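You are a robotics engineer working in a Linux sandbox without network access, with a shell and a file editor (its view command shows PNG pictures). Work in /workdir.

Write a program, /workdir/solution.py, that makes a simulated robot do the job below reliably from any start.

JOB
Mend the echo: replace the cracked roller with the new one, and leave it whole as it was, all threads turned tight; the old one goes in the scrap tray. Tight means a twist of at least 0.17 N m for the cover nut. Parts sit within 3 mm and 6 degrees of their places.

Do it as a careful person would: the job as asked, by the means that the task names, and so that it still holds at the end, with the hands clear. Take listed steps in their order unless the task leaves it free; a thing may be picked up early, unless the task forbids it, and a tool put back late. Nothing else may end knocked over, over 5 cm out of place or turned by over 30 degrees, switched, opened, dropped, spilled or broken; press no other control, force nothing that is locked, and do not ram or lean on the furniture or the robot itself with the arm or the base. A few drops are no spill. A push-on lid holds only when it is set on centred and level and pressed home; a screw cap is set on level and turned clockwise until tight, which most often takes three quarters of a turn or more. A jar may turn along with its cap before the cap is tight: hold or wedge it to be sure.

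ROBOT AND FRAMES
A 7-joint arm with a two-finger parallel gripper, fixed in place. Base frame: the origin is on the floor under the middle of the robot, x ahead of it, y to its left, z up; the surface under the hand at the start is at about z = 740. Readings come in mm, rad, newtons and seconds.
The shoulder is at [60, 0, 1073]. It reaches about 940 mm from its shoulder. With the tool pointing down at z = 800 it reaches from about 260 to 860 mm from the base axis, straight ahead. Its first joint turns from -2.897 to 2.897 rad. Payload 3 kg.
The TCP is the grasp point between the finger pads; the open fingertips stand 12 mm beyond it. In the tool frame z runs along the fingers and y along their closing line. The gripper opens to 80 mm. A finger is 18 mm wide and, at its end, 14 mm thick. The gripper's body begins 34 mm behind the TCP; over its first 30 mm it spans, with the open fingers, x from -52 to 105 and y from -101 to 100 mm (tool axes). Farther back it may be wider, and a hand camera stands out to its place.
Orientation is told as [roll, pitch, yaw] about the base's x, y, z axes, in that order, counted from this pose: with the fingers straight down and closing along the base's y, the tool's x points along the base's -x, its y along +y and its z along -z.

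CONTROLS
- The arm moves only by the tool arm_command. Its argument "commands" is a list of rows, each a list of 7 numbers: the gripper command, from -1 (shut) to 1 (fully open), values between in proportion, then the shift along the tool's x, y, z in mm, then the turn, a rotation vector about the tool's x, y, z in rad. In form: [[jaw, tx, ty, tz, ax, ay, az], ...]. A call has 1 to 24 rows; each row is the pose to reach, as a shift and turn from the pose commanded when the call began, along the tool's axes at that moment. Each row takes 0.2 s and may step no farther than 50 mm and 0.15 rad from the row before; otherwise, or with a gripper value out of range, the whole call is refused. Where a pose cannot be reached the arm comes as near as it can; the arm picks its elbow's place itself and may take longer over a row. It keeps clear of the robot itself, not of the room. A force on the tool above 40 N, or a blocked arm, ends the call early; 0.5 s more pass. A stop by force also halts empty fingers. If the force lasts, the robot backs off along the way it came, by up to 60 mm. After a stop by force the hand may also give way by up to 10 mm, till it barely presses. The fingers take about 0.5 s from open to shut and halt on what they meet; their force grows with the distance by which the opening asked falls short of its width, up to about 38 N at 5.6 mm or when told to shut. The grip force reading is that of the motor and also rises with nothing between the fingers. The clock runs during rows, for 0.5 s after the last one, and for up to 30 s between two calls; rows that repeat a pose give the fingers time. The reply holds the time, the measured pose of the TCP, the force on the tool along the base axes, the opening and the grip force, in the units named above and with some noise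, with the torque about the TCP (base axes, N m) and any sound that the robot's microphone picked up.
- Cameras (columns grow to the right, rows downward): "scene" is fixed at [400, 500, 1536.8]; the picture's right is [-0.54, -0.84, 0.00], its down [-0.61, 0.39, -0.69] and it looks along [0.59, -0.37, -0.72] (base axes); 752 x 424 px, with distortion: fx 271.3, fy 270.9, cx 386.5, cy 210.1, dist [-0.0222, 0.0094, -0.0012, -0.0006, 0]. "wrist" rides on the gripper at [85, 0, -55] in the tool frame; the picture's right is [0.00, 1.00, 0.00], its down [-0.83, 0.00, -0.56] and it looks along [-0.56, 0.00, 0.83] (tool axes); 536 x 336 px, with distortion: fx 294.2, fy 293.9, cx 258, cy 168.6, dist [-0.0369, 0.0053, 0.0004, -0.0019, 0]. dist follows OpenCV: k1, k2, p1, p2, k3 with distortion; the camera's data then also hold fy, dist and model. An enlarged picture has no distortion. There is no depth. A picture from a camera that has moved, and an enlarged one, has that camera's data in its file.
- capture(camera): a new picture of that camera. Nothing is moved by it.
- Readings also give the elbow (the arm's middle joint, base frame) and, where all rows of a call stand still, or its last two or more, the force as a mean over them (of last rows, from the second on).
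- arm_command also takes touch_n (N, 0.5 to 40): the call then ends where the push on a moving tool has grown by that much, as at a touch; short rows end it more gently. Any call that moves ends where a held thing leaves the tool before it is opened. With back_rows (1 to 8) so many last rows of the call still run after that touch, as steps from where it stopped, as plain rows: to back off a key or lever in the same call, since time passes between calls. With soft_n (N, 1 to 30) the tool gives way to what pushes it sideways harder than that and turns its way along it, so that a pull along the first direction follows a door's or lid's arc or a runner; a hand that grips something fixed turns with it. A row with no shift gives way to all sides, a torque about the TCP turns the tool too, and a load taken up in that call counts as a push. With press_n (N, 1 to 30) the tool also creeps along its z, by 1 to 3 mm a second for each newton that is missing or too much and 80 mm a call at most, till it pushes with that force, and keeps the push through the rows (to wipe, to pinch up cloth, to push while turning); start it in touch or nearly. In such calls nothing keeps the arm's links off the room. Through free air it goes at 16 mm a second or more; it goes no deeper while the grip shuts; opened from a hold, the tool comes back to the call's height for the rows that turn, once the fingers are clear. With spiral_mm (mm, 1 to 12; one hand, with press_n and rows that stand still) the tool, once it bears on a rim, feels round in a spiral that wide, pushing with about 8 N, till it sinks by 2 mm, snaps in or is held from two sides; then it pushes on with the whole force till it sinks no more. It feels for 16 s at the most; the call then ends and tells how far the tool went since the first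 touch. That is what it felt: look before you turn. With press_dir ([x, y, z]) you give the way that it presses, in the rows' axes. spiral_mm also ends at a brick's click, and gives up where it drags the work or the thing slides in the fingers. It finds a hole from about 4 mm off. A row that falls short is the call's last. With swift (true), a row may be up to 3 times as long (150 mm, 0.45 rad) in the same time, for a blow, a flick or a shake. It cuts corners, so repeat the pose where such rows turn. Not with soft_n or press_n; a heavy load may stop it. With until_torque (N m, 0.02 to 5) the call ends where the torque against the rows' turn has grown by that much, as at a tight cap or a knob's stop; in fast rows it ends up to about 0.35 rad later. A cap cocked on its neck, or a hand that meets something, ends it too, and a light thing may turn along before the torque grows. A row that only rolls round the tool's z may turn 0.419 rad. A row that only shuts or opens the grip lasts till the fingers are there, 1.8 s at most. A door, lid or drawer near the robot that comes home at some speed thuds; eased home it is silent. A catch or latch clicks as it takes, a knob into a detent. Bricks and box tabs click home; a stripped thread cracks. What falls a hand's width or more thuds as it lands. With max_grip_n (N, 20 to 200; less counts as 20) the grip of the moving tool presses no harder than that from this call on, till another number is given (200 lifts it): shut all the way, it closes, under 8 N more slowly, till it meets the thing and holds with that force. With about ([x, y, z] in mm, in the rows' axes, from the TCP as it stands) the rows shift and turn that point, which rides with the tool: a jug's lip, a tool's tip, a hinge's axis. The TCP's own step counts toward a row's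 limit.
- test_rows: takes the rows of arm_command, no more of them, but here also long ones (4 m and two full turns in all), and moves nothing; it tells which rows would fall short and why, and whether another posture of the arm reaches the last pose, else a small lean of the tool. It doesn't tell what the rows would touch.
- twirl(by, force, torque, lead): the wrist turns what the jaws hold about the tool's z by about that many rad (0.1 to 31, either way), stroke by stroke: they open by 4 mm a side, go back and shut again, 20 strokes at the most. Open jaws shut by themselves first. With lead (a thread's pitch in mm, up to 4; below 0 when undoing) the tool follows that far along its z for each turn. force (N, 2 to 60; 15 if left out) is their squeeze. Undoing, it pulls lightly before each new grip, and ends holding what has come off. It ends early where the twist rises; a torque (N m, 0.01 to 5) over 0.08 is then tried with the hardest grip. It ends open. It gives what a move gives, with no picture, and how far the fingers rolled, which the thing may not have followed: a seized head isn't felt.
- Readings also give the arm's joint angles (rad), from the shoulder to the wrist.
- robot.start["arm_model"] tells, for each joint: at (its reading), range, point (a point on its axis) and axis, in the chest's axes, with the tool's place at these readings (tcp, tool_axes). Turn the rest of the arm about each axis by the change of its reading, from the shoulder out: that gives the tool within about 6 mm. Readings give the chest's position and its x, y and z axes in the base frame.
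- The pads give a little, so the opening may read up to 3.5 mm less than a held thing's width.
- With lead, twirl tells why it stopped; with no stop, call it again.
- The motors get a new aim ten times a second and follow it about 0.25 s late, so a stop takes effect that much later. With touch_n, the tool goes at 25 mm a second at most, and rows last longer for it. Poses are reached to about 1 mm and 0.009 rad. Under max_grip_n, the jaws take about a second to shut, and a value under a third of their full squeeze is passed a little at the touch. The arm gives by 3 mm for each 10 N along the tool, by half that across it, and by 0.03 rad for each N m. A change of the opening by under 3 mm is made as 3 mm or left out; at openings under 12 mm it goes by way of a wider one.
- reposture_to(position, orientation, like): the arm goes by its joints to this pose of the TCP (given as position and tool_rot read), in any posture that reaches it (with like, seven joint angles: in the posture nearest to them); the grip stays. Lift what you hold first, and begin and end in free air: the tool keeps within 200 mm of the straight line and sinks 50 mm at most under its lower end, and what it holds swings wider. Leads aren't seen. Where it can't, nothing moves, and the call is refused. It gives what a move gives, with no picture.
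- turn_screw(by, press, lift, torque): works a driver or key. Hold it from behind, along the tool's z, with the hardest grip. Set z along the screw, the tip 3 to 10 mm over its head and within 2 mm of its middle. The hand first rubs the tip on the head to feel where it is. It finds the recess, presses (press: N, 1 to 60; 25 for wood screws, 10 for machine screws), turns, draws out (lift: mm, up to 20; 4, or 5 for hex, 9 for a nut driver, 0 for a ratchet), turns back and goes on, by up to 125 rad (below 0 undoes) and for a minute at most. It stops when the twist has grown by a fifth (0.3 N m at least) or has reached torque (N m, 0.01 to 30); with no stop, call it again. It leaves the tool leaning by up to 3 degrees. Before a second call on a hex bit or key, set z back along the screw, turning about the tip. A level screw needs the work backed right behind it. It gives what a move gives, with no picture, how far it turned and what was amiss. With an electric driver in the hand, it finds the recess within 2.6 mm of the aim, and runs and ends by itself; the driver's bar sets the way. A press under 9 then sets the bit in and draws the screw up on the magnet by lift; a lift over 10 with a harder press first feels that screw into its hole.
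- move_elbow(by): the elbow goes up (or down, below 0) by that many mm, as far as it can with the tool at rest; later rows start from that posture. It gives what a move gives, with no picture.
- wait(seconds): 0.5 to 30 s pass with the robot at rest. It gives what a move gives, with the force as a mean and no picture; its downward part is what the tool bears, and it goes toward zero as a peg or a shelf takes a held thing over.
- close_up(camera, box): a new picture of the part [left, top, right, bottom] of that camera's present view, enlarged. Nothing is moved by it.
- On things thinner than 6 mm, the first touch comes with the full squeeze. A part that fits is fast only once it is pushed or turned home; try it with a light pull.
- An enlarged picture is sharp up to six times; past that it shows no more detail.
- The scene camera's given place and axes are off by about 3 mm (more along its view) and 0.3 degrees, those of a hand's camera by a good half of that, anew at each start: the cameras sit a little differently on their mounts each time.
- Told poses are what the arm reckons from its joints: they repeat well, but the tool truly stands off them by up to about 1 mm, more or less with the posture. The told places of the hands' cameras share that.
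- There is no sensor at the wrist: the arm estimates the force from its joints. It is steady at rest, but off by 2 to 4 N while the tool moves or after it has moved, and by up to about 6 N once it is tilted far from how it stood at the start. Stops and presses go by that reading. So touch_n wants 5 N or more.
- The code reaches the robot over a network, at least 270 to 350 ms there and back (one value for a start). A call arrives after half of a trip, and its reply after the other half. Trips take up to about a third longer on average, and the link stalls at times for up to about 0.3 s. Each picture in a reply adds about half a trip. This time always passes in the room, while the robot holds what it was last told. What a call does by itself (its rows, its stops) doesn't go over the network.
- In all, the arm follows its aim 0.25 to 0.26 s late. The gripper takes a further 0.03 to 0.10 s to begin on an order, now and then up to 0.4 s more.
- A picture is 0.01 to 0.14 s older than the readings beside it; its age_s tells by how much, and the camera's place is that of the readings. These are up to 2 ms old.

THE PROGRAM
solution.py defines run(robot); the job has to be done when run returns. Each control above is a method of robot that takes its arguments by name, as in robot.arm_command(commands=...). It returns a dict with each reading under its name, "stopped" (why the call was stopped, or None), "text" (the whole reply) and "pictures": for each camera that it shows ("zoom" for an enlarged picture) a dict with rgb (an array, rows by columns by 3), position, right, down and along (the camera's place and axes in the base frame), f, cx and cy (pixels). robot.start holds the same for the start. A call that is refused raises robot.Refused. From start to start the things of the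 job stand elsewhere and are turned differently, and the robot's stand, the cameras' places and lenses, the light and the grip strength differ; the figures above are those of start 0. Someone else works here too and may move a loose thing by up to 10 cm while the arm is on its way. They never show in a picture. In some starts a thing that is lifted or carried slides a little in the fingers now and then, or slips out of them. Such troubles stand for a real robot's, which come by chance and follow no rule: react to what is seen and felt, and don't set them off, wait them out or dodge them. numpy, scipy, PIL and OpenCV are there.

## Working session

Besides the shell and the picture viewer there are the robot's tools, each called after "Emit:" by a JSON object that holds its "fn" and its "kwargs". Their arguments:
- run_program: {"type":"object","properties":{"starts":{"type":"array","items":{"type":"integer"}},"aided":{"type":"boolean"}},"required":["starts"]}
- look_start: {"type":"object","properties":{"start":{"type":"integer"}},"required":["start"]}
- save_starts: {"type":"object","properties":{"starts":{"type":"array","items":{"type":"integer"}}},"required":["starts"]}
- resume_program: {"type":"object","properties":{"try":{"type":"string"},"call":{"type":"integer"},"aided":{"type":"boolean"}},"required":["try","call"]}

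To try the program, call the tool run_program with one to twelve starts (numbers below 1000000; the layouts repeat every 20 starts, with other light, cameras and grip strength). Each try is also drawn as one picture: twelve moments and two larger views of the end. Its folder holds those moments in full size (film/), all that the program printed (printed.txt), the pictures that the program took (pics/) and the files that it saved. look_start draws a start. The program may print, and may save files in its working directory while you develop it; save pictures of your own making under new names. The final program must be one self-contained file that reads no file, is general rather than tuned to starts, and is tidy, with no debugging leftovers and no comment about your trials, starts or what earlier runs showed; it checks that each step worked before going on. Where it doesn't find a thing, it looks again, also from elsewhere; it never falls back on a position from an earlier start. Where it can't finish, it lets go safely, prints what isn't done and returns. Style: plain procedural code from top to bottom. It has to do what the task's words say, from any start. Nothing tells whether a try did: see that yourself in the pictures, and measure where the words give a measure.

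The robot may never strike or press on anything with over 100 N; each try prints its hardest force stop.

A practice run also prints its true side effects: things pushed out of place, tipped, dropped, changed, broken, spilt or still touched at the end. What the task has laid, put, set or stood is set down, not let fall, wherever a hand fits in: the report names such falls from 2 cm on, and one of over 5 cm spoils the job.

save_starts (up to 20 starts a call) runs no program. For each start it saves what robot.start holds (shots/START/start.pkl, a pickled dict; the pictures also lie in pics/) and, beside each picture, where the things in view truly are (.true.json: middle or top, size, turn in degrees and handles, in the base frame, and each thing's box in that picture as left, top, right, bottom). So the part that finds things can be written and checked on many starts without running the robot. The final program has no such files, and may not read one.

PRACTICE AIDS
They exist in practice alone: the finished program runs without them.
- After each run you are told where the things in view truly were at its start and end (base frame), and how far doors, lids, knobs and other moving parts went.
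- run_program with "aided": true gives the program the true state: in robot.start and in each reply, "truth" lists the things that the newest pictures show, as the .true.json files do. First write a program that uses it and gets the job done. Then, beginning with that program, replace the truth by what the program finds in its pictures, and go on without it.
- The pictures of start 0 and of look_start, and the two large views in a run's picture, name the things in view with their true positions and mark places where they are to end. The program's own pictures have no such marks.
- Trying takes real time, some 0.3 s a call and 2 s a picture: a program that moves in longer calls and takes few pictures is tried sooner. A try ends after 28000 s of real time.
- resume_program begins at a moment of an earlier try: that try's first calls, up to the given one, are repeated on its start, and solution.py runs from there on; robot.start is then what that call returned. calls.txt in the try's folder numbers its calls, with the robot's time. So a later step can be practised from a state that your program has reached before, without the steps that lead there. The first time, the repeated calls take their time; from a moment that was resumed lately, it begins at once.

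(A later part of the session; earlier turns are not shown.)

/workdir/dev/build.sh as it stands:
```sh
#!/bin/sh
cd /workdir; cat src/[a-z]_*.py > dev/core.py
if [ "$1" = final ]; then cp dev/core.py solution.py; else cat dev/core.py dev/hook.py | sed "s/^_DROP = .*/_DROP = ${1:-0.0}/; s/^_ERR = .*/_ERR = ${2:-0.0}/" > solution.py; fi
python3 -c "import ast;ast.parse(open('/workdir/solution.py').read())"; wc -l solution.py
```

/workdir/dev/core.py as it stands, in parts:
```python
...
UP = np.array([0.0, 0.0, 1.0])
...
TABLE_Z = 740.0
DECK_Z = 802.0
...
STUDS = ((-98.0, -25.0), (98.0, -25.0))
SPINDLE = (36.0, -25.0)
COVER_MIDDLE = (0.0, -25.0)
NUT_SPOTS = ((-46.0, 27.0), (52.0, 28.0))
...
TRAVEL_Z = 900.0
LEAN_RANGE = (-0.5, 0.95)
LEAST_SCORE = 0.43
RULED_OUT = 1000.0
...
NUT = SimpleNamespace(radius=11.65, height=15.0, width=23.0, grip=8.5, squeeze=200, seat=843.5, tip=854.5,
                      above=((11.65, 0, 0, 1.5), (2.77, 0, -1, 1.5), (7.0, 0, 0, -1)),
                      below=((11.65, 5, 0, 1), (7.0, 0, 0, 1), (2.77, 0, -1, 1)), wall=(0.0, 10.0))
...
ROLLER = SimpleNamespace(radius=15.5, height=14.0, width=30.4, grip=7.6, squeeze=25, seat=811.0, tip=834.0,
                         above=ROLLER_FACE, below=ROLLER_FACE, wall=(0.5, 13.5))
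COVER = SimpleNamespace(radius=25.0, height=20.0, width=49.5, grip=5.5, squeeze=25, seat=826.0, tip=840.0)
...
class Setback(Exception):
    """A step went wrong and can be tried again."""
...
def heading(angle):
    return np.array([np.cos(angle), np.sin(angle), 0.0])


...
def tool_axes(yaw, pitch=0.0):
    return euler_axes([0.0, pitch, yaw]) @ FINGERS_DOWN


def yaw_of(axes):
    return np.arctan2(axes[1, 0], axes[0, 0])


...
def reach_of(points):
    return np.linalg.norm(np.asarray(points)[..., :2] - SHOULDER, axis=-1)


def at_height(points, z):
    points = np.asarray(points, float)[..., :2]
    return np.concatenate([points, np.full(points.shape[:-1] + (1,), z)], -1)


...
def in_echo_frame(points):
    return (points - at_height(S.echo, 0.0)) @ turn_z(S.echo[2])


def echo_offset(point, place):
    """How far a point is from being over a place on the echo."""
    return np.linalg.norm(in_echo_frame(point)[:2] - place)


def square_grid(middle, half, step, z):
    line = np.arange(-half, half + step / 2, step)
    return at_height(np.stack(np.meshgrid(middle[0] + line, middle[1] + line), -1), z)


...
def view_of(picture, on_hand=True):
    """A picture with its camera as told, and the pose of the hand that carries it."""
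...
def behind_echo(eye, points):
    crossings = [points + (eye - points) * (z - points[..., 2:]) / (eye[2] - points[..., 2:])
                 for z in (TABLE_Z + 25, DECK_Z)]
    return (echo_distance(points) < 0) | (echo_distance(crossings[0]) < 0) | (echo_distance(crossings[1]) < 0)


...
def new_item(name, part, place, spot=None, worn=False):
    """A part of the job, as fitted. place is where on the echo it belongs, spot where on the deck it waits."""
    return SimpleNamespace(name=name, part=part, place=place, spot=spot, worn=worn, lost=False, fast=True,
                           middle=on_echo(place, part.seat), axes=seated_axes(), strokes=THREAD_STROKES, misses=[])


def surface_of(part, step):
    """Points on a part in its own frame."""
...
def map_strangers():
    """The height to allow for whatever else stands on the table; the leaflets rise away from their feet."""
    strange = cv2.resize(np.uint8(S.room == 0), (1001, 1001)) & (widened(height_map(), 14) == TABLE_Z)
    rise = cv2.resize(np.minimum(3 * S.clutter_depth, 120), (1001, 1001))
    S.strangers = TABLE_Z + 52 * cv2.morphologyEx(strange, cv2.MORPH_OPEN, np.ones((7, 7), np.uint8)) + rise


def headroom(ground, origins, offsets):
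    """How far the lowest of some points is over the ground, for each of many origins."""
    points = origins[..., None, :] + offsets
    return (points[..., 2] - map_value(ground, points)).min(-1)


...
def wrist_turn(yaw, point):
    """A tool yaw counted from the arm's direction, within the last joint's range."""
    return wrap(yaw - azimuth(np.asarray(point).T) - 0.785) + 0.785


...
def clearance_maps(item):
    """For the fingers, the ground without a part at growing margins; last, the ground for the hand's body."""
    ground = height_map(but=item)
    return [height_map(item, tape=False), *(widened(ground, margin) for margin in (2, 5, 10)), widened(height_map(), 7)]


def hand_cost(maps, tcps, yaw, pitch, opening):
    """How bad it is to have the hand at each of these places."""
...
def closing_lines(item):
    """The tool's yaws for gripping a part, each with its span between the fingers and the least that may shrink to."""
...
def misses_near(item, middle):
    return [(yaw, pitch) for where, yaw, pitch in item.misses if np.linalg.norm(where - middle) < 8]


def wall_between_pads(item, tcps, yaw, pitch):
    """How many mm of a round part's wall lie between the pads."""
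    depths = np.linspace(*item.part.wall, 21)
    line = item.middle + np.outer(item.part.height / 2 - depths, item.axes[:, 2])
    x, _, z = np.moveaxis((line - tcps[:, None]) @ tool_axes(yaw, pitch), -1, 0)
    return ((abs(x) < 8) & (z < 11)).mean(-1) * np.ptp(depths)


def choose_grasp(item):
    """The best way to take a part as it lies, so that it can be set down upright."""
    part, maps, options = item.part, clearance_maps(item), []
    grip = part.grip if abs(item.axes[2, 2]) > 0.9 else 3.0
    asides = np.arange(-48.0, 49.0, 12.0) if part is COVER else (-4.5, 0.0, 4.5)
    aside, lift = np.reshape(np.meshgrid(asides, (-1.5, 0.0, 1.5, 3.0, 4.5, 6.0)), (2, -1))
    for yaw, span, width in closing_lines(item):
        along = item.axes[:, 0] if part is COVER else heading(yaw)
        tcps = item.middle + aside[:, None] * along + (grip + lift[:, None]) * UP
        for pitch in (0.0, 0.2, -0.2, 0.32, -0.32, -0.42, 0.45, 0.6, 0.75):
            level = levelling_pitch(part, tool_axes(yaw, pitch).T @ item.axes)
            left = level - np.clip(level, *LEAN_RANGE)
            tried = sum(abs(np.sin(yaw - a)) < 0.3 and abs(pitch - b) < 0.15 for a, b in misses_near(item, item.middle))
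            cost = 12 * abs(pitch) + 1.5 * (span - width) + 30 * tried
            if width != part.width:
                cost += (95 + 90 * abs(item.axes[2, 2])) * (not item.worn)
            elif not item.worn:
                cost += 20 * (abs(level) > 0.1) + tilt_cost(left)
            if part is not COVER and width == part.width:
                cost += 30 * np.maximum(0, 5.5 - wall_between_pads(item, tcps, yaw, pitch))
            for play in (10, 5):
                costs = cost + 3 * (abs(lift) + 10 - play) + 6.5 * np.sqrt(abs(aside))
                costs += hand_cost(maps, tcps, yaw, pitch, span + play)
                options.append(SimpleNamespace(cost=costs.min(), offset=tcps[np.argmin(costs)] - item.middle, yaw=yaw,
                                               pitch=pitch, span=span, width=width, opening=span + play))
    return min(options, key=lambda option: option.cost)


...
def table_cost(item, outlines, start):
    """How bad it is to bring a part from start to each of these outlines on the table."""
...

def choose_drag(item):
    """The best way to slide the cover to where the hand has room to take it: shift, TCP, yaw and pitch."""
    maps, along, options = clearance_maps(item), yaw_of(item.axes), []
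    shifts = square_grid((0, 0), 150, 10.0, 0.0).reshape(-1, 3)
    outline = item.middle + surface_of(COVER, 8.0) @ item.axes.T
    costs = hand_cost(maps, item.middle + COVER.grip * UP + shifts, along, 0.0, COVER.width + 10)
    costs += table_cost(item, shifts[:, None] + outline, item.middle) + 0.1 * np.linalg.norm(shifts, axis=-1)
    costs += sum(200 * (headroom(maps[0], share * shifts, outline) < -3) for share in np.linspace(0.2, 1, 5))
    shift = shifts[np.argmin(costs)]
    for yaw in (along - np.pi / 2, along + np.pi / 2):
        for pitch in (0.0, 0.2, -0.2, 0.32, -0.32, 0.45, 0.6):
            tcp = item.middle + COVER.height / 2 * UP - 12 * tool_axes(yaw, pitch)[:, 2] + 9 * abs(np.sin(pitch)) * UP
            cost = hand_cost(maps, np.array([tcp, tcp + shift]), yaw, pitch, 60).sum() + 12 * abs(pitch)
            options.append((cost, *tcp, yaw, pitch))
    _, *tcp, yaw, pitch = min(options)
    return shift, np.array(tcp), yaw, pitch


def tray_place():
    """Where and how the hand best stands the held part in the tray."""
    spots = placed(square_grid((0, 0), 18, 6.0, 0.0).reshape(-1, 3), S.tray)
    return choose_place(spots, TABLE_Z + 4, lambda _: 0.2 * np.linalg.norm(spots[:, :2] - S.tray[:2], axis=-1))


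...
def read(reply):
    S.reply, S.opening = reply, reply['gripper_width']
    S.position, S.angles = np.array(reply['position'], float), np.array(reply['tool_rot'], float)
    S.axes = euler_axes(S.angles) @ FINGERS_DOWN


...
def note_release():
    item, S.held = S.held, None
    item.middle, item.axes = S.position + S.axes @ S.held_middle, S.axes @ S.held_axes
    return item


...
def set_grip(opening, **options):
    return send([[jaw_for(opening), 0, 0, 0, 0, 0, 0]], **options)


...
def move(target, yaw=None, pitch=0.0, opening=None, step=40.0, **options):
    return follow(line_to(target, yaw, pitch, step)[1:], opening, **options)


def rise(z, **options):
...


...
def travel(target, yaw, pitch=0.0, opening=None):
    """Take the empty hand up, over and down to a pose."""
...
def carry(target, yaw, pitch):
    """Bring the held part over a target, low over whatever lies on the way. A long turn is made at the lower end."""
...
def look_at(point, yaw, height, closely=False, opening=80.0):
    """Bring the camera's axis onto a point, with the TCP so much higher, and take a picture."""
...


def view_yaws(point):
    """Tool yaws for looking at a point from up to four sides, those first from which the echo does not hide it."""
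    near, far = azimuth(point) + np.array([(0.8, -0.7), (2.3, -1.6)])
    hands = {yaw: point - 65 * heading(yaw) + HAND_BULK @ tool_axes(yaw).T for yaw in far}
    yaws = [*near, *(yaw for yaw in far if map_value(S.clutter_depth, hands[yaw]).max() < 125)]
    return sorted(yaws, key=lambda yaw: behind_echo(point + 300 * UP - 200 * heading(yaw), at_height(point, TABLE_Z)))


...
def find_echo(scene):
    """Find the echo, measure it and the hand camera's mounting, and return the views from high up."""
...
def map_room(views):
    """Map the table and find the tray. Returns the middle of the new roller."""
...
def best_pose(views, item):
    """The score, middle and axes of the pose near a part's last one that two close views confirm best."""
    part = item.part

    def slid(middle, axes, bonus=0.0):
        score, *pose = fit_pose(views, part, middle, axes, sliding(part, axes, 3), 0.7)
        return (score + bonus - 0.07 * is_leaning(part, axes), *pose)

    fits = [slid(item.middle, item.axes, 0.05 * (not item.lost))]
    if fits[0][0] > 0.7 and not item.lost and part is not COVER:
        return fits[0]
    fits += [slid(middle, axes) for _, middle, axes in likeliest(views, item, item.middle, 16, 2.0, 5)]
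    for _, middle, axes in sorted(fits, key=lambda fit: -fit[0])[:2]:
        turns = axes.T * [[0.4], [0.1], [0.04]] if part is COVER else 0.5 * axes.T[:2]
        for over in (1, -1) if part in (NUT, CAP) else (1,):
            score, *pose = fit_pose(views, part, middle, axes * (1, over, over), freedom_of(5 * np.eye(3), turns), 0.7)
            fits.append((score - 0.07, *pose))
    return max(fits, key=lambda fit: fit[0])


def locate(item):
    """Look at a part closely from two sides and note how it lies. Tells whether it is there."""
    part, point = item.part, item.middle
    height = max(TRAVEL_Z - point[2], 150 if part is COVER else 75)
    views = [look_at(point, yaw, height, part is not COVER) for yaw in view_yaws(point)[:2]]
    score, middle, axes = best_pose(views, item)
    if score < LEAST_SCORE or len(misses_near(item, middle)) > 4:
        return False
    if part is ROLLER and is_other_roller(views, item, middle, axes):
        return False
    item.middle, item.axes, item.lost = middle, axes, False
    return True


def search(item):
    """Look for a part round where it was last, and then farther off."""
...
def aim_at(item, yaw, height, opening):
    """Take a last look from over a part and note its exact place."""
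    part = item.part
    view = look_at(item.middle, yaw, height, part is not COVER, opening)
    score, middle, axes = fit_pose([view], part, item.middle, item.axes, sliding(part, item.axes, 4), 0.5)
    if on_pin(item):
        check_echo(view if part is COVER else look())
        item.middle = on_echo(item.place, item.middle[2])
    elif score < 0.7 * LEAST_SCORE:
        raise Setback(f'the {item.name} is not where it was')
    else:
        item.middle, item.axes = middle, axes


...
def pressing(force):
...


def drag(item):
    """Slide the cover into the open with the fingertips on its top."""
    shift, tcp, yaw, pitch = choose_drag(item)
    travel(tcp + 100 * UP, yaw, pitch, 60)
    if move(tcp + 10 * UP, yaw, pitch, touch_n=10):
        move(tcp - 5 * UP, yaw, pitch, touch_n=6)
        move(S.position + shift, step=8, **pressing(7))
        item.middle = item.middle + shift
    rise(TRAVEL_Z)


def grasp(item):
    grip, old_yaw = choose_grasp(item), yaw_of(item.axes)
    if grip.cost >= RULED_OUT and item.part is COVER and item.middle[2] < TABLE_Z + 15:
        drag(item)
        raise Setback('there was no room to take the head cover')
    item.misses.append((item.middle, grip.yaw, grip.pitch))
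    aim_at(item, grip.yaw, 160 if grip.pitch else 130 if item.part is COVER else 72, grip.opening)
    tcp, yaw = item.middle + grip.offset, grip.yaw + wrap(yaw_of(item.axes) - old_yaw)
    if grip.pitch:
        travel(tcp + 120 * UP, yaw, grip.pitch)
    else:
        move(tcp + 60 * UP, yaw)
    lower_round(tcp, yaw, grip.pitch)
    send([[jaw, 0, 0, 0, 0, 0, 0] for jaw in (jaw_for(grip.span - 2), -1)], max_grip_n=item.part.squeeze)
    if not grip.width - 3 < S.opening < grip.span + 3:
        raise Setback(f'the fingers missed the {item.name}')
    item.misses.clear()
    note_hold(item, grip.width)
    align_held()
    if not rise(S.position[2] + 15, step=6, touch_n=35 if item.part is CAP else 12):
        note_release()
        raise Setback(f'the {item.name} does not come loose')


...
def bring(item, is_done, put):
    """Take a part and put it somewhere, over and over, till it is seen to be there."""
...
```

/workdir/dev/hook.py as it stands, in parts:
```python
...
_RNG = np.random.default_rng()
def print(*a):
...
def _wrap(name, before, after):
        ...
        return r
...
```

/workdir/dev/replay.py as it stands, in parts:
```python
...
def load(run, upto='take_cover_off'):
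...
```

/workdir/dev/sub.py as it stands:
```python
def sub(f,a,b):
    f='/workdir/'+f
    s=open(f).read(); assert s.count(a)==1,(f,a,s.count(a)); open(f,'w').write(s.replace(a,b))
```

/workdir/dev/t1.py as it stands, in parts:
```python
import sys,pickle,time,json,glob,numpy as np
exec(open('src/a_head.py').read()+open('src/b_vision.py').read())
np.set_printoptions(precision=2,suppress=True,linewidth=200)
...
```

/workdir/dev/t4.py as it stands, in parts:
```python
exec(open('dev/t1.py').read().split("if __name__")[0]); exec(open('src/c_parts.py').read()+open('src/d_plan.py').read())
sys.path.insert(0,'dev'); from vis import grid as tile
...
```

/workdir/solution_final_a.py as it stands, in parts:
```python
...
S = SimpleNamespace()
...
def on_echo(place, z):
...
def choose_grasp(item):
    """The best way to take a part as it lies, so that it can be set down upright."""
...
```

```bash
cd /workdir && cut -c1-230 runs/042_start24/log.txt | grep -v "check_echo\|torque\|REACH\|head cover" | sed -n '/^\[3[5-9][0-9]/,/^\[47/p' | head -50; python3 dev/pics.py /tmp/a.png 042_start20:375,378,495,497 042_start24:380,382,385,396,398
```

```text
[380 t=930.3]   best_pose cover nut 0.79 [507.77 129.77 843.5 ] [-0.34  0.26  0.  ] tilt 0
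[384 t=937.5]   best_pose cover nut 0.74 [672.94 -40.09 747.5 ] [-0.21  0.21  0.  ] tilt 180
[384 t=937.5]   choose_grasp cover nut 1151.4 [0.  0.  8.5] -0.83 0.75 23 23.0
[387 t=946.3] Trying again: the cover nut is not where it was
[400 t=976.3]   best_pose cover nut 0.75 [672.94 -40.18 747.5 ] [ 0.   -0.09  0.  ] tilt 180
[400 t=976.3]   choose_grasp cover nut 1178.8 [ 2.8  -3.52  8.5 ] -0.83 -0.32 23 23.0
[403 t=985.9] Trying again: the cover nut is not where it was
[416 t=1015.5]   best_pose cover nut 0.74 [673.01 -40.16 747.5 ] [0.07 0.02 0.  ] tilt 180
[416 t=1015.5]   choose_grasp cover nut 1181.4 [0.  0.  8.5] -0.83 0.75 23 23.0
[419 t=1024.8] Trying again: the cover nut is not where it was
[432 t=1053.8]   best_pose cover nut 0.75 [673.06 -40.25 747.5 ] [ 0.04 -0.09  0.  ] tilt 180
[432 t=1053.8]   choose_grasp cover nut 1204.3 [0.  0.  8.5] -0.83 0.32 23 23.0
[435 t=1062.8] Trying again: the cover nut is not where it was
[448 t=1092.9]   best_pose cover nut 0.75 [672.94 -40.41 747.5 ] [-0.11 -0.16  0.  ] tilt 180
[448 t=1092.9]   choose_grasp cover nut 1208.8 [ 2.8  -3.52  8.5 ] -0.83 -0.32 23 23.0
[451 t=1102.1] Trying again: the cover nut is not where it was
[464 t=1131.7]   best_pose cover nut 0.74 [672.93 -40.04 747.5 ] [-0.02  0.37  0.  ] tilt 180
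[474 t=1150.7]   likeliest cover nut 120 | 0.70 [673. -40. 748.] -1.0 | 0.31 [607. -43. 814.] 0.0 | 0.31 [607. -31. 835.] -0.7 | 0.29 [691. -13. 752.] 0.0 | 0.28 [637. -31. 850.] -0.7
```

View /tmp/a.png

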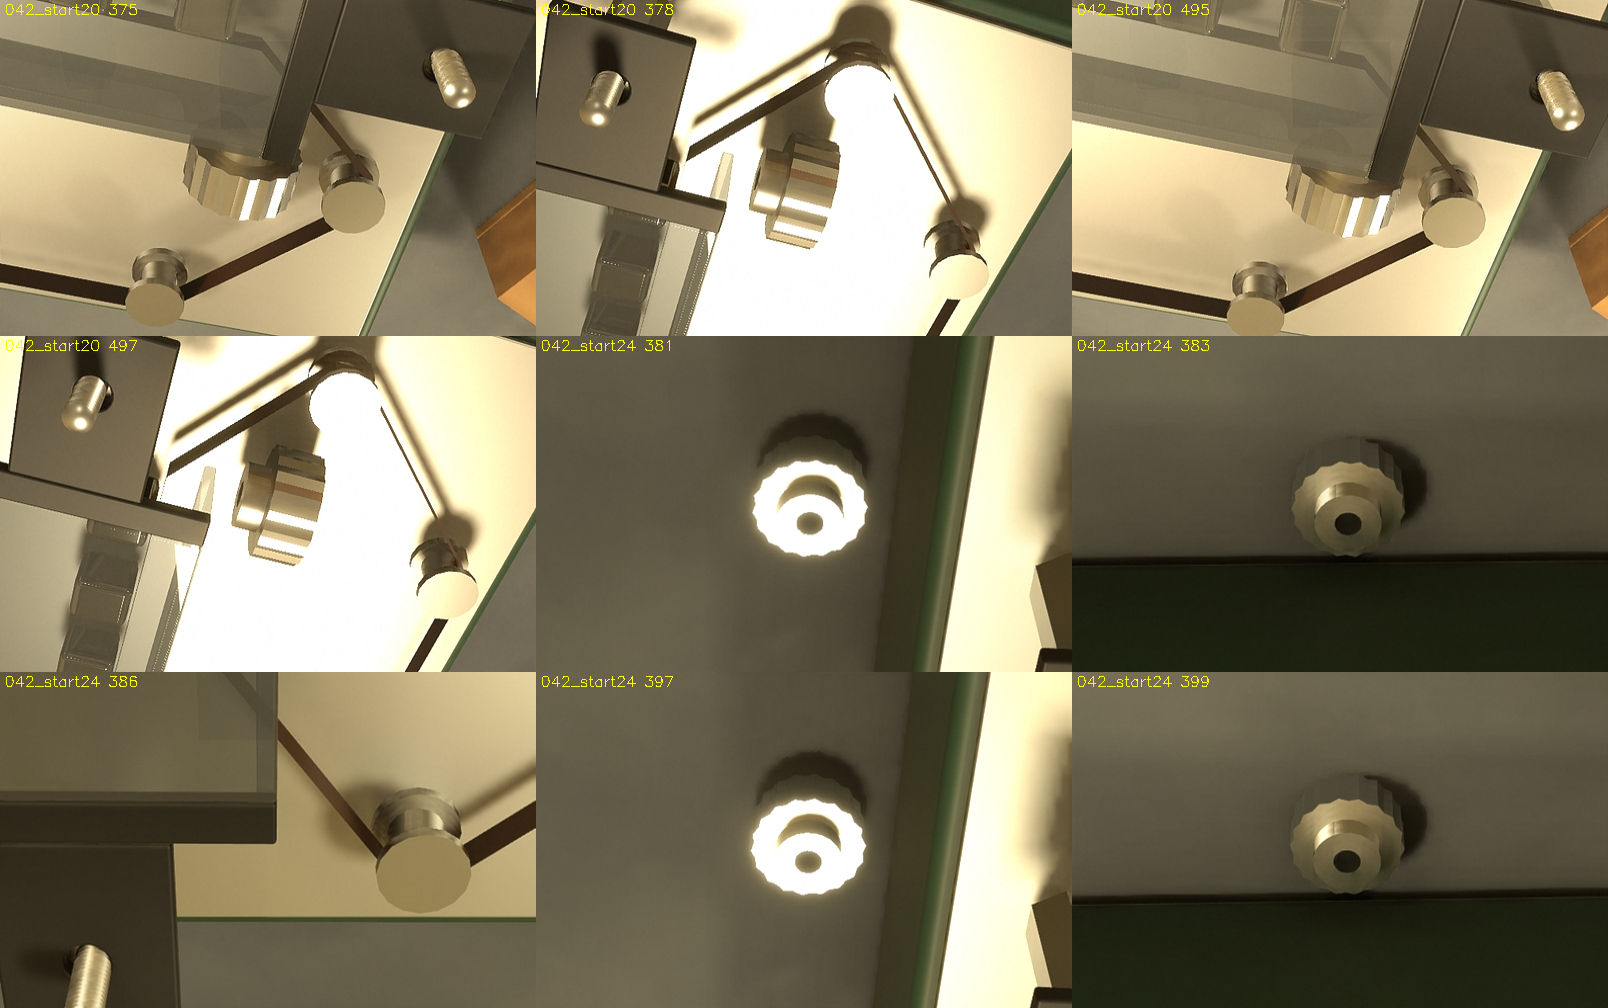

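```bash
cd /workdir && cat > dev/land.py <<'E'
import pickle,glob,os,sys,re,numpy as np
np.set_printoptions(precision=0,suppress=True,linewidth=200)
out=[]
for p in sorted(sum((glob.glob('/workdir/runs/'+a) for a in sys.argv[1:]),[])):
    if not os.path.exists(p+'/log.pkl'): continue
    L=open(p+'/log.txt').read().split('\n')
    m=[re.search(r'calibrate \[(.*?)\]',l) for l in L]; m=[x for x in m if x]
    if not m: continue
    e=np.array(m[0].group(1).split(),float); c,s=np.cos(e[2]),np.sin(e[2])
    for i,l in enumerate(L):
        w=re.search(r'Trying again: the (.*) slipped',l)
        if not w or w.group(1)=='head cover': continue
        for l2 in L[i+1:]:
            b=re.search(r'best_pose '+w.group(1)+r' ([\d.]+) \[(.*?)\].*tilt (\d+)',l2)
            if b and float(b.group(1))>0.43:
                q=np.array(b.group(2).split(),float); d=q[:2]-e[:2]
                out.append((w.group(1),c*d[0]+s*d[1],-s*d[0]+c*d[1],q[2],int(b.group(3)),float(b.group(1)),os.path.basename(p))); break
for o in sorted(out,key=lambda o:(o[0],o[3])):
    if o[0]=='cover nut': print('%-14s %5.0f %5.0f %4.0f tilt %3d  %.2f %s'%o, ' gap %.0f'%np.linalg.norm(np.maximum(np.abs(o[1:3])-np.array([119,79]),0)))
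E
python3 dev/land.py '02*' '03*' '04*'
```

```text
cover nut        151  -212  748 tilt   0  0.82 042_start22  gap 137
cover nut        138    -2  748 tilt 180  0.70 042_start24  gap 19
cover nut        -56    14  810 tilt   0  0.52 031_start55  gap 0
cover nut         52    28  810 tilt   0  0.60 031_start55  gap 0
cover nut        -47    28  810 tilt   0  0.67 031_start63  gap 0
cover nut        -46    27  810 tilt   0  0.60 040_start201  gap 0
cover nut         72    39  810 tilt 180  0.59 040_start203  gap 0
cover nut        -44    27  810 tilt   0  0.60 042_start20  gap 0
cover nut         52    25  810 tilt   0  0.60 042_start20  gap 0
cover nut         51    29  810 tilt   0  0.66 042_start21  gap 0
cover nut        -46    26  810 tilt   0  0.61 042_start21  gap 0
cover nut        -46    26  810 tilt   0  0.57 042_start21  gap 0
cover nut         51    28  810 tilt   0  0.67 042_start21  gap 0
cover nut        -47    27  810 tilt   0  0.65 042_start22  gap 0
cover nut        -46    26  810 tilt   0  0.59 042_start22  gap 0
cover nut         63    12  810 tilt   0  0.51 042_start22  gap 0
cover nut        -46    27  810 tilt   0  0.68 042_start23  gap 0
cover nut         50    29  810 tilt   0  0.66 042_start23  gap 0
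cover nut        -47    28  810 tilt   0  0.62 042_start24  gap 0
cover nut        -46    27  810 tilt   0  0.61 042_start25  gap 0
cover nut         52    27  810 tilt   0  0.65 042_start27  gap 0
cover nut         47    28  810 tilt   0  0.65 042_start27  gap 0
cover nut         39    28  810 tilt   0  0.63 042_start27  gap 0
cover nut        -45    26  810 tilt   0  0.55 042_start28  gap 0
cover nut         52    29  810 tilt   0  0.66 042_start28  gap 0
cover nut         52    28  810 tilt   0  0.66 042_start28  gap 0
cover nut         52    27  810 tilt   0  0.64 042_start29  gap 0
cover nut        -45    27  810 tilt   0  0.66 042_start30  gap 0
cover nut         57    18  810 tilt   0  0.61 042_start30  gap 0
cover nut         49    25  810 tilt   0  0.68 042_start30  gap 0
cover nut         50    27  810 tilt   0  0.64 042_start31  gap 0
cover nut        -57    25  810 tilt   3  0.54 038_start74  gap 0
cover nut        -40    25  812 tilt  42  0.55 042_start26  gap 0
cover nut         98   -25  844 tilt   0  0.79 031_start61  gap 0
cover nut        -99   -31  844 tilt   0  0.71 035_start145  gap 0
cover nut        -97   -31  844 tilt   0  0.69 035_start152  gap 0
cover nut        -98   -26  848 tilt   1  0.64 042_start26  gap 0
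cover nut         98   -26  848 tilt   4  0.74 042_start20  gap 0
cover nut        -98   -27  848 tilt   2  0.70 035_start140  gap 0
cover nut        -98   -26  848 tilt   0  0.68 040_start203  gap 0
cover nut        -98   -25  848 tilt   0  0.68 042_start31  gap 0
cover nut         98   -25  848 tilt   1  0.63 042_start29  gap 0
cover nut        -98   -25  849 tilt   1  0.68 042_start25  gap 0
cover nut        -98   -25  849 tilt   1  0.65 042_start30  gap 0
```

```bash
cd /workdir && dev/build.sh >/dev/null && cp solution_final_a.py solution.py && cat > dev/t36.py <<'E'
import sys; sys.path.insert(0,'/workdir/dev')
from replay import *
from multiprocessing import Pool
np.set_printoptions(precision=1,suppress=True)
def job(run):
    m,log=load(run); S=m.S; out=[run]
    nut,other,cover=S.items[1],S.items[0],S.items[2]
    other.lost=True
    for on in (1,0):
        cover.lost=not on
        for name,f in (('+x',lambda g:(119+g,-10)),('-x',lambda g:(-119-g,-10)),('front',lambda g:(-70,-79-g)),('rear',lambda g:(50,79+g))):
            row=[]
            for g in (12,16,20,25,30,40,50,60):
                nut.middle=m.on_echo(f(g),747.5); nut.axes=np.eye(3)
                c=m.choose_grasp(nut); row.append('%5.0f/%5.2f'%(c.cost,c.pitch))
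            out.append(f'  cover {on} {name:5s} '+' '.join(row))
    return '\n'.join(out)
for r in Pool(4).map(job,['042_start24','042_start20','042_start27','042_start28']): print(r)
E
nproc; time python3 dev/t36.py
```

```text
2
042_start24
  cover 1 +x     1068/ 0.00  1055/ 0.00  1054/ 0.00  1052/ 0.00    61/ 0.75    36/ 0.75    36/ 0.75    40/-0.20
  cover 1 -x     1069/ 0.00  1055/ 0.00  1055/ 0.00  1050/ 0.75    60/ 0.75    36/ 0.75    36/ 0.75    35/ 0.75
  cover 1 front   203/-0.42   167/-0.42   102/-0.42    88/-0.42    85/-0.42    75/-0.42    46/-0.20    20/ 0.00
  cover 1 rear   1059/ 0.00  1045/ 0.00  1043/ 0.45   130/ 0.45    59/ 0.45    47/ 0.45    47/ 0.45    41/ 0.32
  cover 0 +x     1068/ 0.00  1055/ 0.00  1054/ 0.00    99/-0.42    61/ 0.75    36/ 0.75    36/ 0.75    18/ 0.00
  cover 0 -x     1069/ 0.00  1055/ 0.00  1055/ 0.00  1050/ 0.75    60/ 0.75    36/ 0.75    36/ 0.75    16/ 0.00
  cover 0 front   203/-0.42   167/-0.42   102/-0.42    88/-0.42    85/-0.42    75/-0.42    46/-0.20    20/ 0.00
  cover 0 rear   1055/ 0.00  1042/ 0.00  1034/ 0.00   130/ 0.45    59/ 0.45    47/ 0.45    47/ 0.45    41/ 0.32
042_start20
  cover 1 +x     1070/ 0.00  1056/ 0.00  1056/ 0.00  1054/ 0.00  1053/ 0.00  1052/ 0.00    95/-0.20    81/-0.20
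  cover 1 -x     1069/ 0.00  1055/ 0.00  1055/ 0.00  1052/ 0.00   100/ 0.75    76/ 0.75    48/-0.20    40/-0.20
  cover 1 front   196/-0.42   125/-0.42    60/-0.42    43/-0.42    34/-0.42    33/-0.42    25/-0.32    21/ 0.00
  cover 1 rear   1069/ 0.00  1055/ 0.00  1055/ 0.00  1053/ 0.00  1053/ 0.00  1043/ 0.00  1045/ 0.00  1049/ 0.00
  cover 0 +x     1070/ 0.00  1056/ 0.00  1056/ 0.00  1054/ 0.00   178/-0.32  1051/ 0.00    95/-0.20    27/ 0.00
  cover 0 -x     1069/ 0.00  1055/ 0.00  1055/ 0.00    90/-0.42    77/-0.42    76/ 0.75    48/-0.20    18/ 0.00
  cover 0 front   196/-0.42   125/-0.42    60/-0.42    43/-0.42    34/-0.42    33/-0.42    25/-0.32    21/ 0.00
  cover 0 rear   1065/ 0.00  1052/ 0.00  1044/ 0.00  1041/ 0.00  1042/ 0.00  1043/ 0.00  1045/ 0.00  1049/ 0.00
042_start27
  cover 1 +x     1068/ 0.00  1055/ 0.00  1054/ 0.00  1051/ 0.75    61/ 0.75    35/-0.42    36/ 0.75    36/ 0.60
  cover 1 -x     1068/ 0.00  1055/ 0.00  1054/ 0.00  1050/ 0.75  1045/ 0.75   103/ 0.75    77/ 0.75    38/ 0.60
  cover 1 front   235/-0.42   165/-0.42    99/-0.42    86/-0.42    74/-0.42    73/-0.42    50/-0.20    20/ 0.00
  cover 1 rear   1059/ 0.00  1045/ 0.00  1043/ 0.45    59/ 0.45    59/ 0.45    47/ 0.45    42/ 0.75    34/ 0.45
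  cover 0 +x     1068/ 0.00  1055/ 0.00  1054/ 0.00    59/-0.42    36/-0.42    35/-0.42    36/ 0.75    19/ 0.00
  cover 0 -x     1068/ 0.00  1055/ 0.00  1054/ 0.00  1050/ 0.75  1045/ 0.75   103/ 0.75    77/ 0.75    34/ 0.60
  cover 0 front   235/-0.42   165/-0.42    99/-0.42    86/-0.42    74/-0.42    73/-0.42    50/-0.20    20/ 0.00
  cover 0 rear   1055/ 0.00  1042/ 0.00  1042/ 0.00    59/ 0.45    59/ 0.45    47/ 0.45    42/ 0.75    34/ 0.45
042_start28
  cover 1 +x     1068/ 0.00  1054/ 0.00  1054/ 0.00  1052/ 0.00  1051/ 0.00  1043/-0.32    49/-0.20    88/-0.20
  cover 1 -x     1069/ 0.00  1055/ 0.00  1055/ 0.00  1052/ 0.00  1053/ 0.00  1051/ 0.00    64/ 0.75    84/ 0.75
  cover 1 front   236/-0.42    69/ 0.75    55/ 0.75    41/ 0.75    40/ 0.75    38/ 0.75    36/ 0.75    21/ 0.00
  cover 1 rear   1190/ 0.20  1111/ 0.75  1096/ 0.60  1083/ 0.60  1078/ 0.60  1077/ 0.60  1080/ 0.60  1049/ 0.00
  cover 0 +x     1068/ 0.00  1054/ 0.00  1054/ 0.00  1052/ 0.00  1043/-0.32  1040/-0.20    49/-0.20    88/-0.20
  cover 0 -x     1069/ 0.00  1055/ 0.00  1055/ 0.00  1052/ 0.00  1053/ 0.00  1051/ 0.00    64/ 0.75    84/ 0.75
  cover 0 front   236/-0.42    69/ 0.75    55/ 0.75    41/ 0.75    36/ 0.60    31/ 0.60    36/ 0.45    21/ 0.00
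  cover 0 rear   1190/ 0.20  1111/ 0.75  1096/ 0.60  1083/ 0.60  1078/ 0.60  1077/ 0.60  1080/ 0.60  1049/ 0.00
real	3m12.894s
user	6m18.989s
sys	0m1.901s
```

```bash
cd /workdir && cat dev/cover_test.py dev/cov.py dev/stop_flipped.py
```

```text
# ======== cover drop test ========
_wrap('choose_drag', None, lambda r, b, item: (in_echo_frame(item.middle), r[0], r[1], round(wrist_turn(r[2], r[1]), 2), r[3]))
def _mend():
    global _DROP
    views = find_echo(view_of(S.robot.start['pictures']['scene'], on_hand=False))
    new_middle = map_room(views)
    nuts = [new_item('cover nut', NUT, stud, spot) for stud, spot in zip(STUDS, NUT_SPOTS)]
    cover = new_item('head cover', COVER, COVER_MIDDLE)
    cap = new_item('roller cap', CAP, SPINDLE, CAP_SPOT)
    old = new_item('cracked roller', ROLLER, SPINDLE, worn=True)
    new = new_item('new roller', ROLLER, SPINDLE)
    new.middle = new_middle
    S.items = [*nuts, cover, cap, old, new]
    map_strangers()
    _DROP = 0
    for nut in nuts: bring(nut, is_off, set_aside)
    for k in range(8):
        if hasattr(cover, 'hit'): del cover.hit
        _DROP = 1.0
        print('=== round', k)
        if k % 2: bring(cover, is_fitted, fit)
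        else: bring(cover, is_aside, set_aside)
        print('=== done', k)
import pickle,glob,os,sys,numpy as np
np.set_printoptions(precision=0,suppress=True,linewidth=200)
for p in sorted(sum((glob.glob('/workdir/runs/'+a) for a in sys.argv[1:]),[])):
    t=open(p+'/log.txt').read().split('\n')
    d=pickle.load(open(p+'/log.pkl','rb'))['log']
    print(os.path.basename(p))
    ev=[]
    for l in t:
        if 'INJECT' in l: ev.append([int(l[1:l.index(' ')]),[]])
        elif ev and any(k in l for k in ('Trying','=== done','Not done','choose_drag')): ev[-1][1].append(l[l.index(']')+1:].strip().replace('Trying again: ','').replace('the head cover','HC').replace('the fingers','')[:46 if 'drag' not in l else 120])
    for i,what in ev:
        echo=[e['state']['echo'] for e in d[:i] if 'state' in e][-1]
        c,s=np.cos(echo[2]),np.sin(echo[2]); R=np.array([[c,-s,0],[s,c,0],[0,0,1]])
        loc=lambda q:(np.array(q)-[echo[0],echo[1],0])@R
        tr=None
        for e in d[i+1:]:
            th=e['reply'].get('truth')
            if th:
                th=th['things'] if isinstance(th,dict) else th
                x=[q for q in th if q['name']=='head cover']
                if x: tr=x[0]; break
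        print('  ',i,'from',loc(d[i]['reply']['position']),'yaw',round(np.degrees((d[i]['reply']['tool_rot'][2]-echo[2]+np.pi/2)%np.pi-np.pi/2)),'->',tr and (loc(tr['centre']),round((tr['yaw']-np.degrees(echo[2])+90)%180-90),'tilt',tr['tilt']),what[1:])

_search = search
def search(item):
    th = S.robot.capture(camera='wrist').get('truth') or []
    th = th['things'] if isinstance(th, dict) else th
    if any(t['name'] == 'head cover' and t['tilt'] > 100 for t in th): raise Unfinished('FLIPPED')
    _search(item)
```

```bash
cd /workdir && python3 - <<'E'
exec(open('dev/sub.py').read())
s=open('src/d_plan.py').read()
a=s.index('def choose_drag'); b=s.index('def tray_place')
s=s[:a]+'''def choose_drag(item):
    """The best way to slide a part, with the fingertips on its top, to where the hand has room to take it."""
    part, maps, options = item.part, clearance_maps(item), []
    shifts = square_grid((0, 0), 150, 10.0, 0.0).reshape(-1, 3)
    outline = item.middle + surface_of(part, part.radius / 3) @ item.axes.T
    yaws = np.array([yaw for yaw, _, _ in closing_lines(item)])
    costs = np.min([hand_cost(maps, item.middle + part.grip * UP + shifts, yaw, 0.0, part.width + 10)
                    for yaw in yaws[::6]], axis=0)
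    costs += table_cost(item, shifts[:, None] + outline, item.middle) + 0.1 * np.linalg.norm(shifts, axis=-1)
    costs += sum(200 * (headroom(maps[0], share * shifts, outline) < -3) for share in np.linspace(0.2, 1, 5))
    shift, top = shifts[np.argmin(costs)], at_height(item.middle, outline[:, 2].max())
    yaws, opening = (yaws + [-np.pi / 2, np.pi / 2], 60.0) if part is COVER else (yaws, 0.0)
    for yaw in yaws:
        for pitch in (*PITCHES, -0.5, 0.85, 0.95):
            tcp = top - tool_axes(yaw, pitch) @ (-8 * np.sign(pitch), 0, 12)
            cost = hand_cost(maps, np.array([tcp, tcp + shift]), yaw, pitch, opening).max() + 12 * abs(pitch)
            options.append(SimpleNamespace(cost=cost + 30 * times_tried(item, yaw, pitch), shift=shift, tcp=tcp,
                                           yaw=yaw, pitch=pitch, opening=opening))
    return min(options, key=lambda option: option.cost)


'''+s[b:]
open('src/d_plan.py','w').write(s)
sub('src/d_plan.py','''        for pitch in (0.0, 0.2, -0.2, 0.32, -0.32, -0.42, 0.45, 0.6, 0.75):''','''        for pitch in PITCHES:''')
sub('src/d_plan.py','''            tried = sum(abs(np.sin(yaw - a)) < 0.3 and abs(pitch - b) < 0.15 for a, b in misses_near(item, item.middle))
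            cost = 12 * abs(pitch) + 1.5 * (span - width) + 30 * tried
''','''            cost = 12 * abs(pitch) + 1.5 * (span - width) + 30 * times_tried(item, yaw, pitch)
''')
sub('src/d_plan.py','''def wall_between_pads''','''def times_tried(item, yaw, pitch):
    return sum(abs(np.sin(yaw - a)) < 0.3 and abs(pitch - b) < 0.15 for a, b in misses_near(item, item.middle))


def wall_between_pads''')
sub('src/a_head.py','''LEAN_RANGE =''','''PITCHES = (0.0, 0.2, -0.2, 0.32, -0.32, -0.42, 0.45, 0.6, 0.75)
LEAN_RANGE =''')
s=open('src/g_job.py').read()
a=s.index('def drag(item)'); b=s.index("    item.misses.append((item.middle, grip.yaw")
s=s[:a]+'''def drag(item, way):
    """Slide a part into the open with the fingertips on its top."""
    item.misses.append((item.middle, way.yaw, way.pitch))
    travel(way.tcp + 120 * UP, way.yaw, way.pitch, way.opening)
    if move(way.tcp + 10 * UP, way.yaw, way.pitch, touch_n=10):
        move(way.tcp - 5 * UP, way.yaw, way.pitch, touch_n=6)
        move(S.position + way.shift, step=8, **pressing(7))
        item.middle = item.middle + way.shift
    rise(TRAVEL_Z)


def grasp(item):
    grip, old_yaw = choose_grasp(item), yaw_of(item.axes)
    if grip.cost >= RULED_OUT and item.middle[2] < TABLE_Z + 17:
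        way = choose_drag(item)
        if way.cost < grip.cost:
            drag(item, way)
            raise Setback(f'there was no room to take the {item.name}')
'''+s[b:]
open('src/g_job.py','w').write(s)
sub('src/g_job.py','''    elif score < 0.7 * LEAST_SCORE:
        raise Setback(f'the {item.name} is not where it was')
    else:
        item.middle, item.axes = middle, axes
''','''    elif not is_hidden(item.middle, yaw):
        if score < 0.7 * LEAST_SCORE:
            raise Setback(f'the {item.name} is not where it was')
        item.middle, item.axes = middle, axes
''')
sub('src/e_motion.py' if 'def view_yaws' in open('src/e_motion.py').read() else 'src/f_find.py','''def view_yaws(point):''','''def is_hidden(point, yaw):
    """Whether the echo hides a spot on the table from a hand that faces this way."""
    return point[2] < DECK_Z and behind_echo(point + 300 * UP - 200 * heading(yaw), at_height(point, TABLE_Z))


def view_yaws(point):''')
sub('src/e_motion.py' if 'def view_yaws' in open('src/e_motion.py').read() else 'src/f_find.py','''key=lambda yaw: behind_echo(point + 300 * UP - 200 * heading(yaw), at_height(point, TABLE_Z)))''','''key=lambda yaw: is_hidden(point, yaw))''')
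sub('src/f_find.py','''    """Look at a part closely from two sides and note how it lies. Tells whether it is there."""
    part, point = item.part, item.middle
    height = max(TRAVEL_Z - point[2], 150 if part is COVER else 75)
    views = [look_at(point, yaw, height, part is not COVER) for yaw in view_yaws(point)[:2]]
    score, middle, axes = best_pose(views, item)
''','''    """Look at a part from two sides, or from all if in doubt, and note how it lies. Tells whether it is there."""
    part, point, views = item.part, item.middle, []
    height = max(TRAVEL_Z - point[2], 150 if part is COVER else 75)
    for yaws in np.split(np.array(view_yaws(point)), [2]):
        views += [look_at(point, yaw, height, part is not COVER) for yaw in yaws]
        score, middle, axes = best_pose(views, item)
        if not 0.7 * LEAST_SCORE < score < LEAST_SCORE:
            break
''')
sub('src/f_find.py','that two close views confirm best','that close views confirm best')
E
cat > dev/nut_test.py <<'E'

# ======== nut drop test ========
_wrap('choose_drag', None, lambda r, b, item: (in_echo_frame(item.middle), round(r.cost), r.shift, round(wrist_turn(r.yaw, r.tcp), 2), r.pitch))
def _throw(kind):
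    item = S.held; maps = clearance_maps(item)
    for _ in range(50):
        if kind == 'wall':
            g = _RNG.uniform(14, 35); u = _RNG.uniform(-1, 1)
            spot = [(119 + g, 60 * u), (-119 - g, 60 * u), (100 * u, 79 + g)][_RNG.integers(3)]
            pitches = (0.0,)
        else:
            spot = (_RNG.uniform(-85, 85), _RNG.uniform(14, 45)); pitches = (0.95,)
        opts = [(z + 0.01 * c, z, yaw, p) for z in np.arange(770, 900, 5.0) for yaw in S.echo[2] + np.arange(4) * np.pi / 2 for p in pitches
                for c in hand_cost(maps, on_echo(spot, z)[None], yaw, p, 40) if c < 500 and z > (830 if kind != 'wall' else 0)]
        if opts and 330 < reach_of(on_echo(spot, 0)) < 760: break
    _, z, yaw, p = min(opts)
    carry(on_echo(spot, z + 10), yaw, p); move(on_echo(spot, z), yaw, p)
    print('   INJECT', kind, np.round(spot), z)
    note_release().lost = True
    set_grip(S.opening + 10); rise(TRAVEL_Z + 20)
def _mend():
    views = find_echo(view_of(S.robot.start['pictures']['scene'], on_hand=False))
    new_middle = map_room(views)
    nuts = [new_item('cover nut', NUT, stud, spot) for stud, spot in zip(STUDS, NUT_SPOTS)]
    cover = new_item('head cover', COVER, COVER_MIDDLE)
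    new = new_item('new roller', ROLLER, SPINDLE)
    new.middle = new_middle
    S.items = [*nuts, cover, new]
    map_strangers()
    nut = nuts[_RNG.integers(2)]
    bring(nut, is_off, set_aside)
    for k in range(_ROUNDS):
        print('=== round', k)
        grasp(nut); _throw(_KINDS[k % len(_KINDS)])
        bring(nut, lambda item: echo_offset(item.middle, item.spot) < 8 and item.axes[2, 2] > 0.97, set_aside)
        print('=== done', k)
_ROUNDS, _KINDS = 4, ('deck', 'wall')
E
dev/build.sh; cat dev/nut_test.py >> solution.py; awk 'length>120' dev/core.py
cat > dev/t37.py <<'E'
import sys,time; sys.path.insert(0,'/workdir/dev')
from replay import *
from multiprocessing import Pool
def job(run):
    m,log=load(run); S=m.S; out=[run]
    nut,other,cover=S.items[1],S.items[0],S.items[2]
    other.lost=True
    for name,f in (('+x',lambda g:(119+g,-10)),('-x',lambda g:(-119-g,-10)),('rear',lambda g:(50,79+g))):
        row=[]
        for g in (12,16,20,25,30,40):
            nut.middle=m.on_echo(f(g),747.5); nut.axes=np.eye(3); t=time.time()
            c=m.choose_drag(nut); row.append('%5.0f/%5.2f/%3.0f'%(c.cost,c.pitch,np.linalg.norm(c.shift)))
        out.append(f'  {name:5s} '+' '.join(row)+' %.1fs'%(time.time()-t))
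    return '\n'.join(out)
for r in Pool(2).map(job,['042_start24','042_start20','042_start27','042_start28']): print(r)
E
python3 dev/t37.py
```

```text
1618 solution.py
042_start24
  +x      124/ 0.95/ 63    73/ 0.85/ 57    50/ 0.75/ 54    54/ 0.85/ 50    53/ 0.85/ 42    50/-0.42/ 36 0.9s
  -x       83/ 0.95/ 67    32/ 0.85/ 64    16/ 0.85/ 58    12/ 0.85/ 54    12/ 0.85/ 50    10/ 0.75/ 42 0.9s
  rear   1081/ 0.60/120  1049/ 0.00/100  1037/ 0.00/120  1034/ 0.00/120  1022/ 0.45/110  1006/ 0.45/100 0.9s
042_start20
  +x     1109/-0.20/ 71  1048/ 0.00/ 71  1048/ 0.00/ 64  1045/ 0.00/ 64  1043/ 0.60/ 57  1038/ 0.60/ 50 0.9s
  -x     1067/ 0.20/143    72/ 0.85/139    56/ 0.85/139    52/ 0.85/139    52/ 0.85/139    50/-0.42/134 0.9s
  rear   1116/ 0.00/192  1047/ 0.00/205  1047/ 0.00/212  1045/ 0.00/212  1046/ 0.00/205  1036/ 0.00/198 0.8s
042_start27
  +x       83/ 0.95/ 64    21/ 0.95/ 57    17/ 0.85/ 57    13/ 0.85/ 50    13/ 0.85/ 42    10/ 0.75/ 36 0.9s
  -x     1092/ 0.95/ 91  1037/ 0.85/ 91    49/ 0.75/ 81    49/ 0.75/ 80    49/ 0.75/ 80    49/ 0.75/ 71 0.8s
  rear   1074/-0.20/106  1037/ 0.00/106    26/ 0.45/ 99    14/ 0.45/ 92     8/ 0.45/ 92     7/ 0.45/ 78 0.8s
042_start28
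  +x     1102/ 0.95/103  1040/ 0.95/103  1029/ 0.75/100  1026/ 0.75/ 94  1025/ 0.60/ 92  1019/ 0.60/ 92 0.8s
  -x     1110/ 0.00/103  1048/ 0.00/ 98  1047/ 0.00/103  1030/ 0.95/ 89  1023/ 0.95/ 89    57/ 0.85/ 81 0.8s
  rear   1129/ 0.95/127  1068/ 0.95/120  1060/ 0.75/122  1058/ 0.60/117  1054/ 0.60/117  1053/ 0.45/112 0.8s
```

```bash
cd /workdir && python3 - <<'E'
exec(open('dev/sub.py').read())
sub('src/g_job.py','if way.cost < grip.cost:','if way.cost < RULED_OUT:')
E
dev/build.sh; cat dev/nut_test.py >> solution.py
```

```text
1618 solution.py
```

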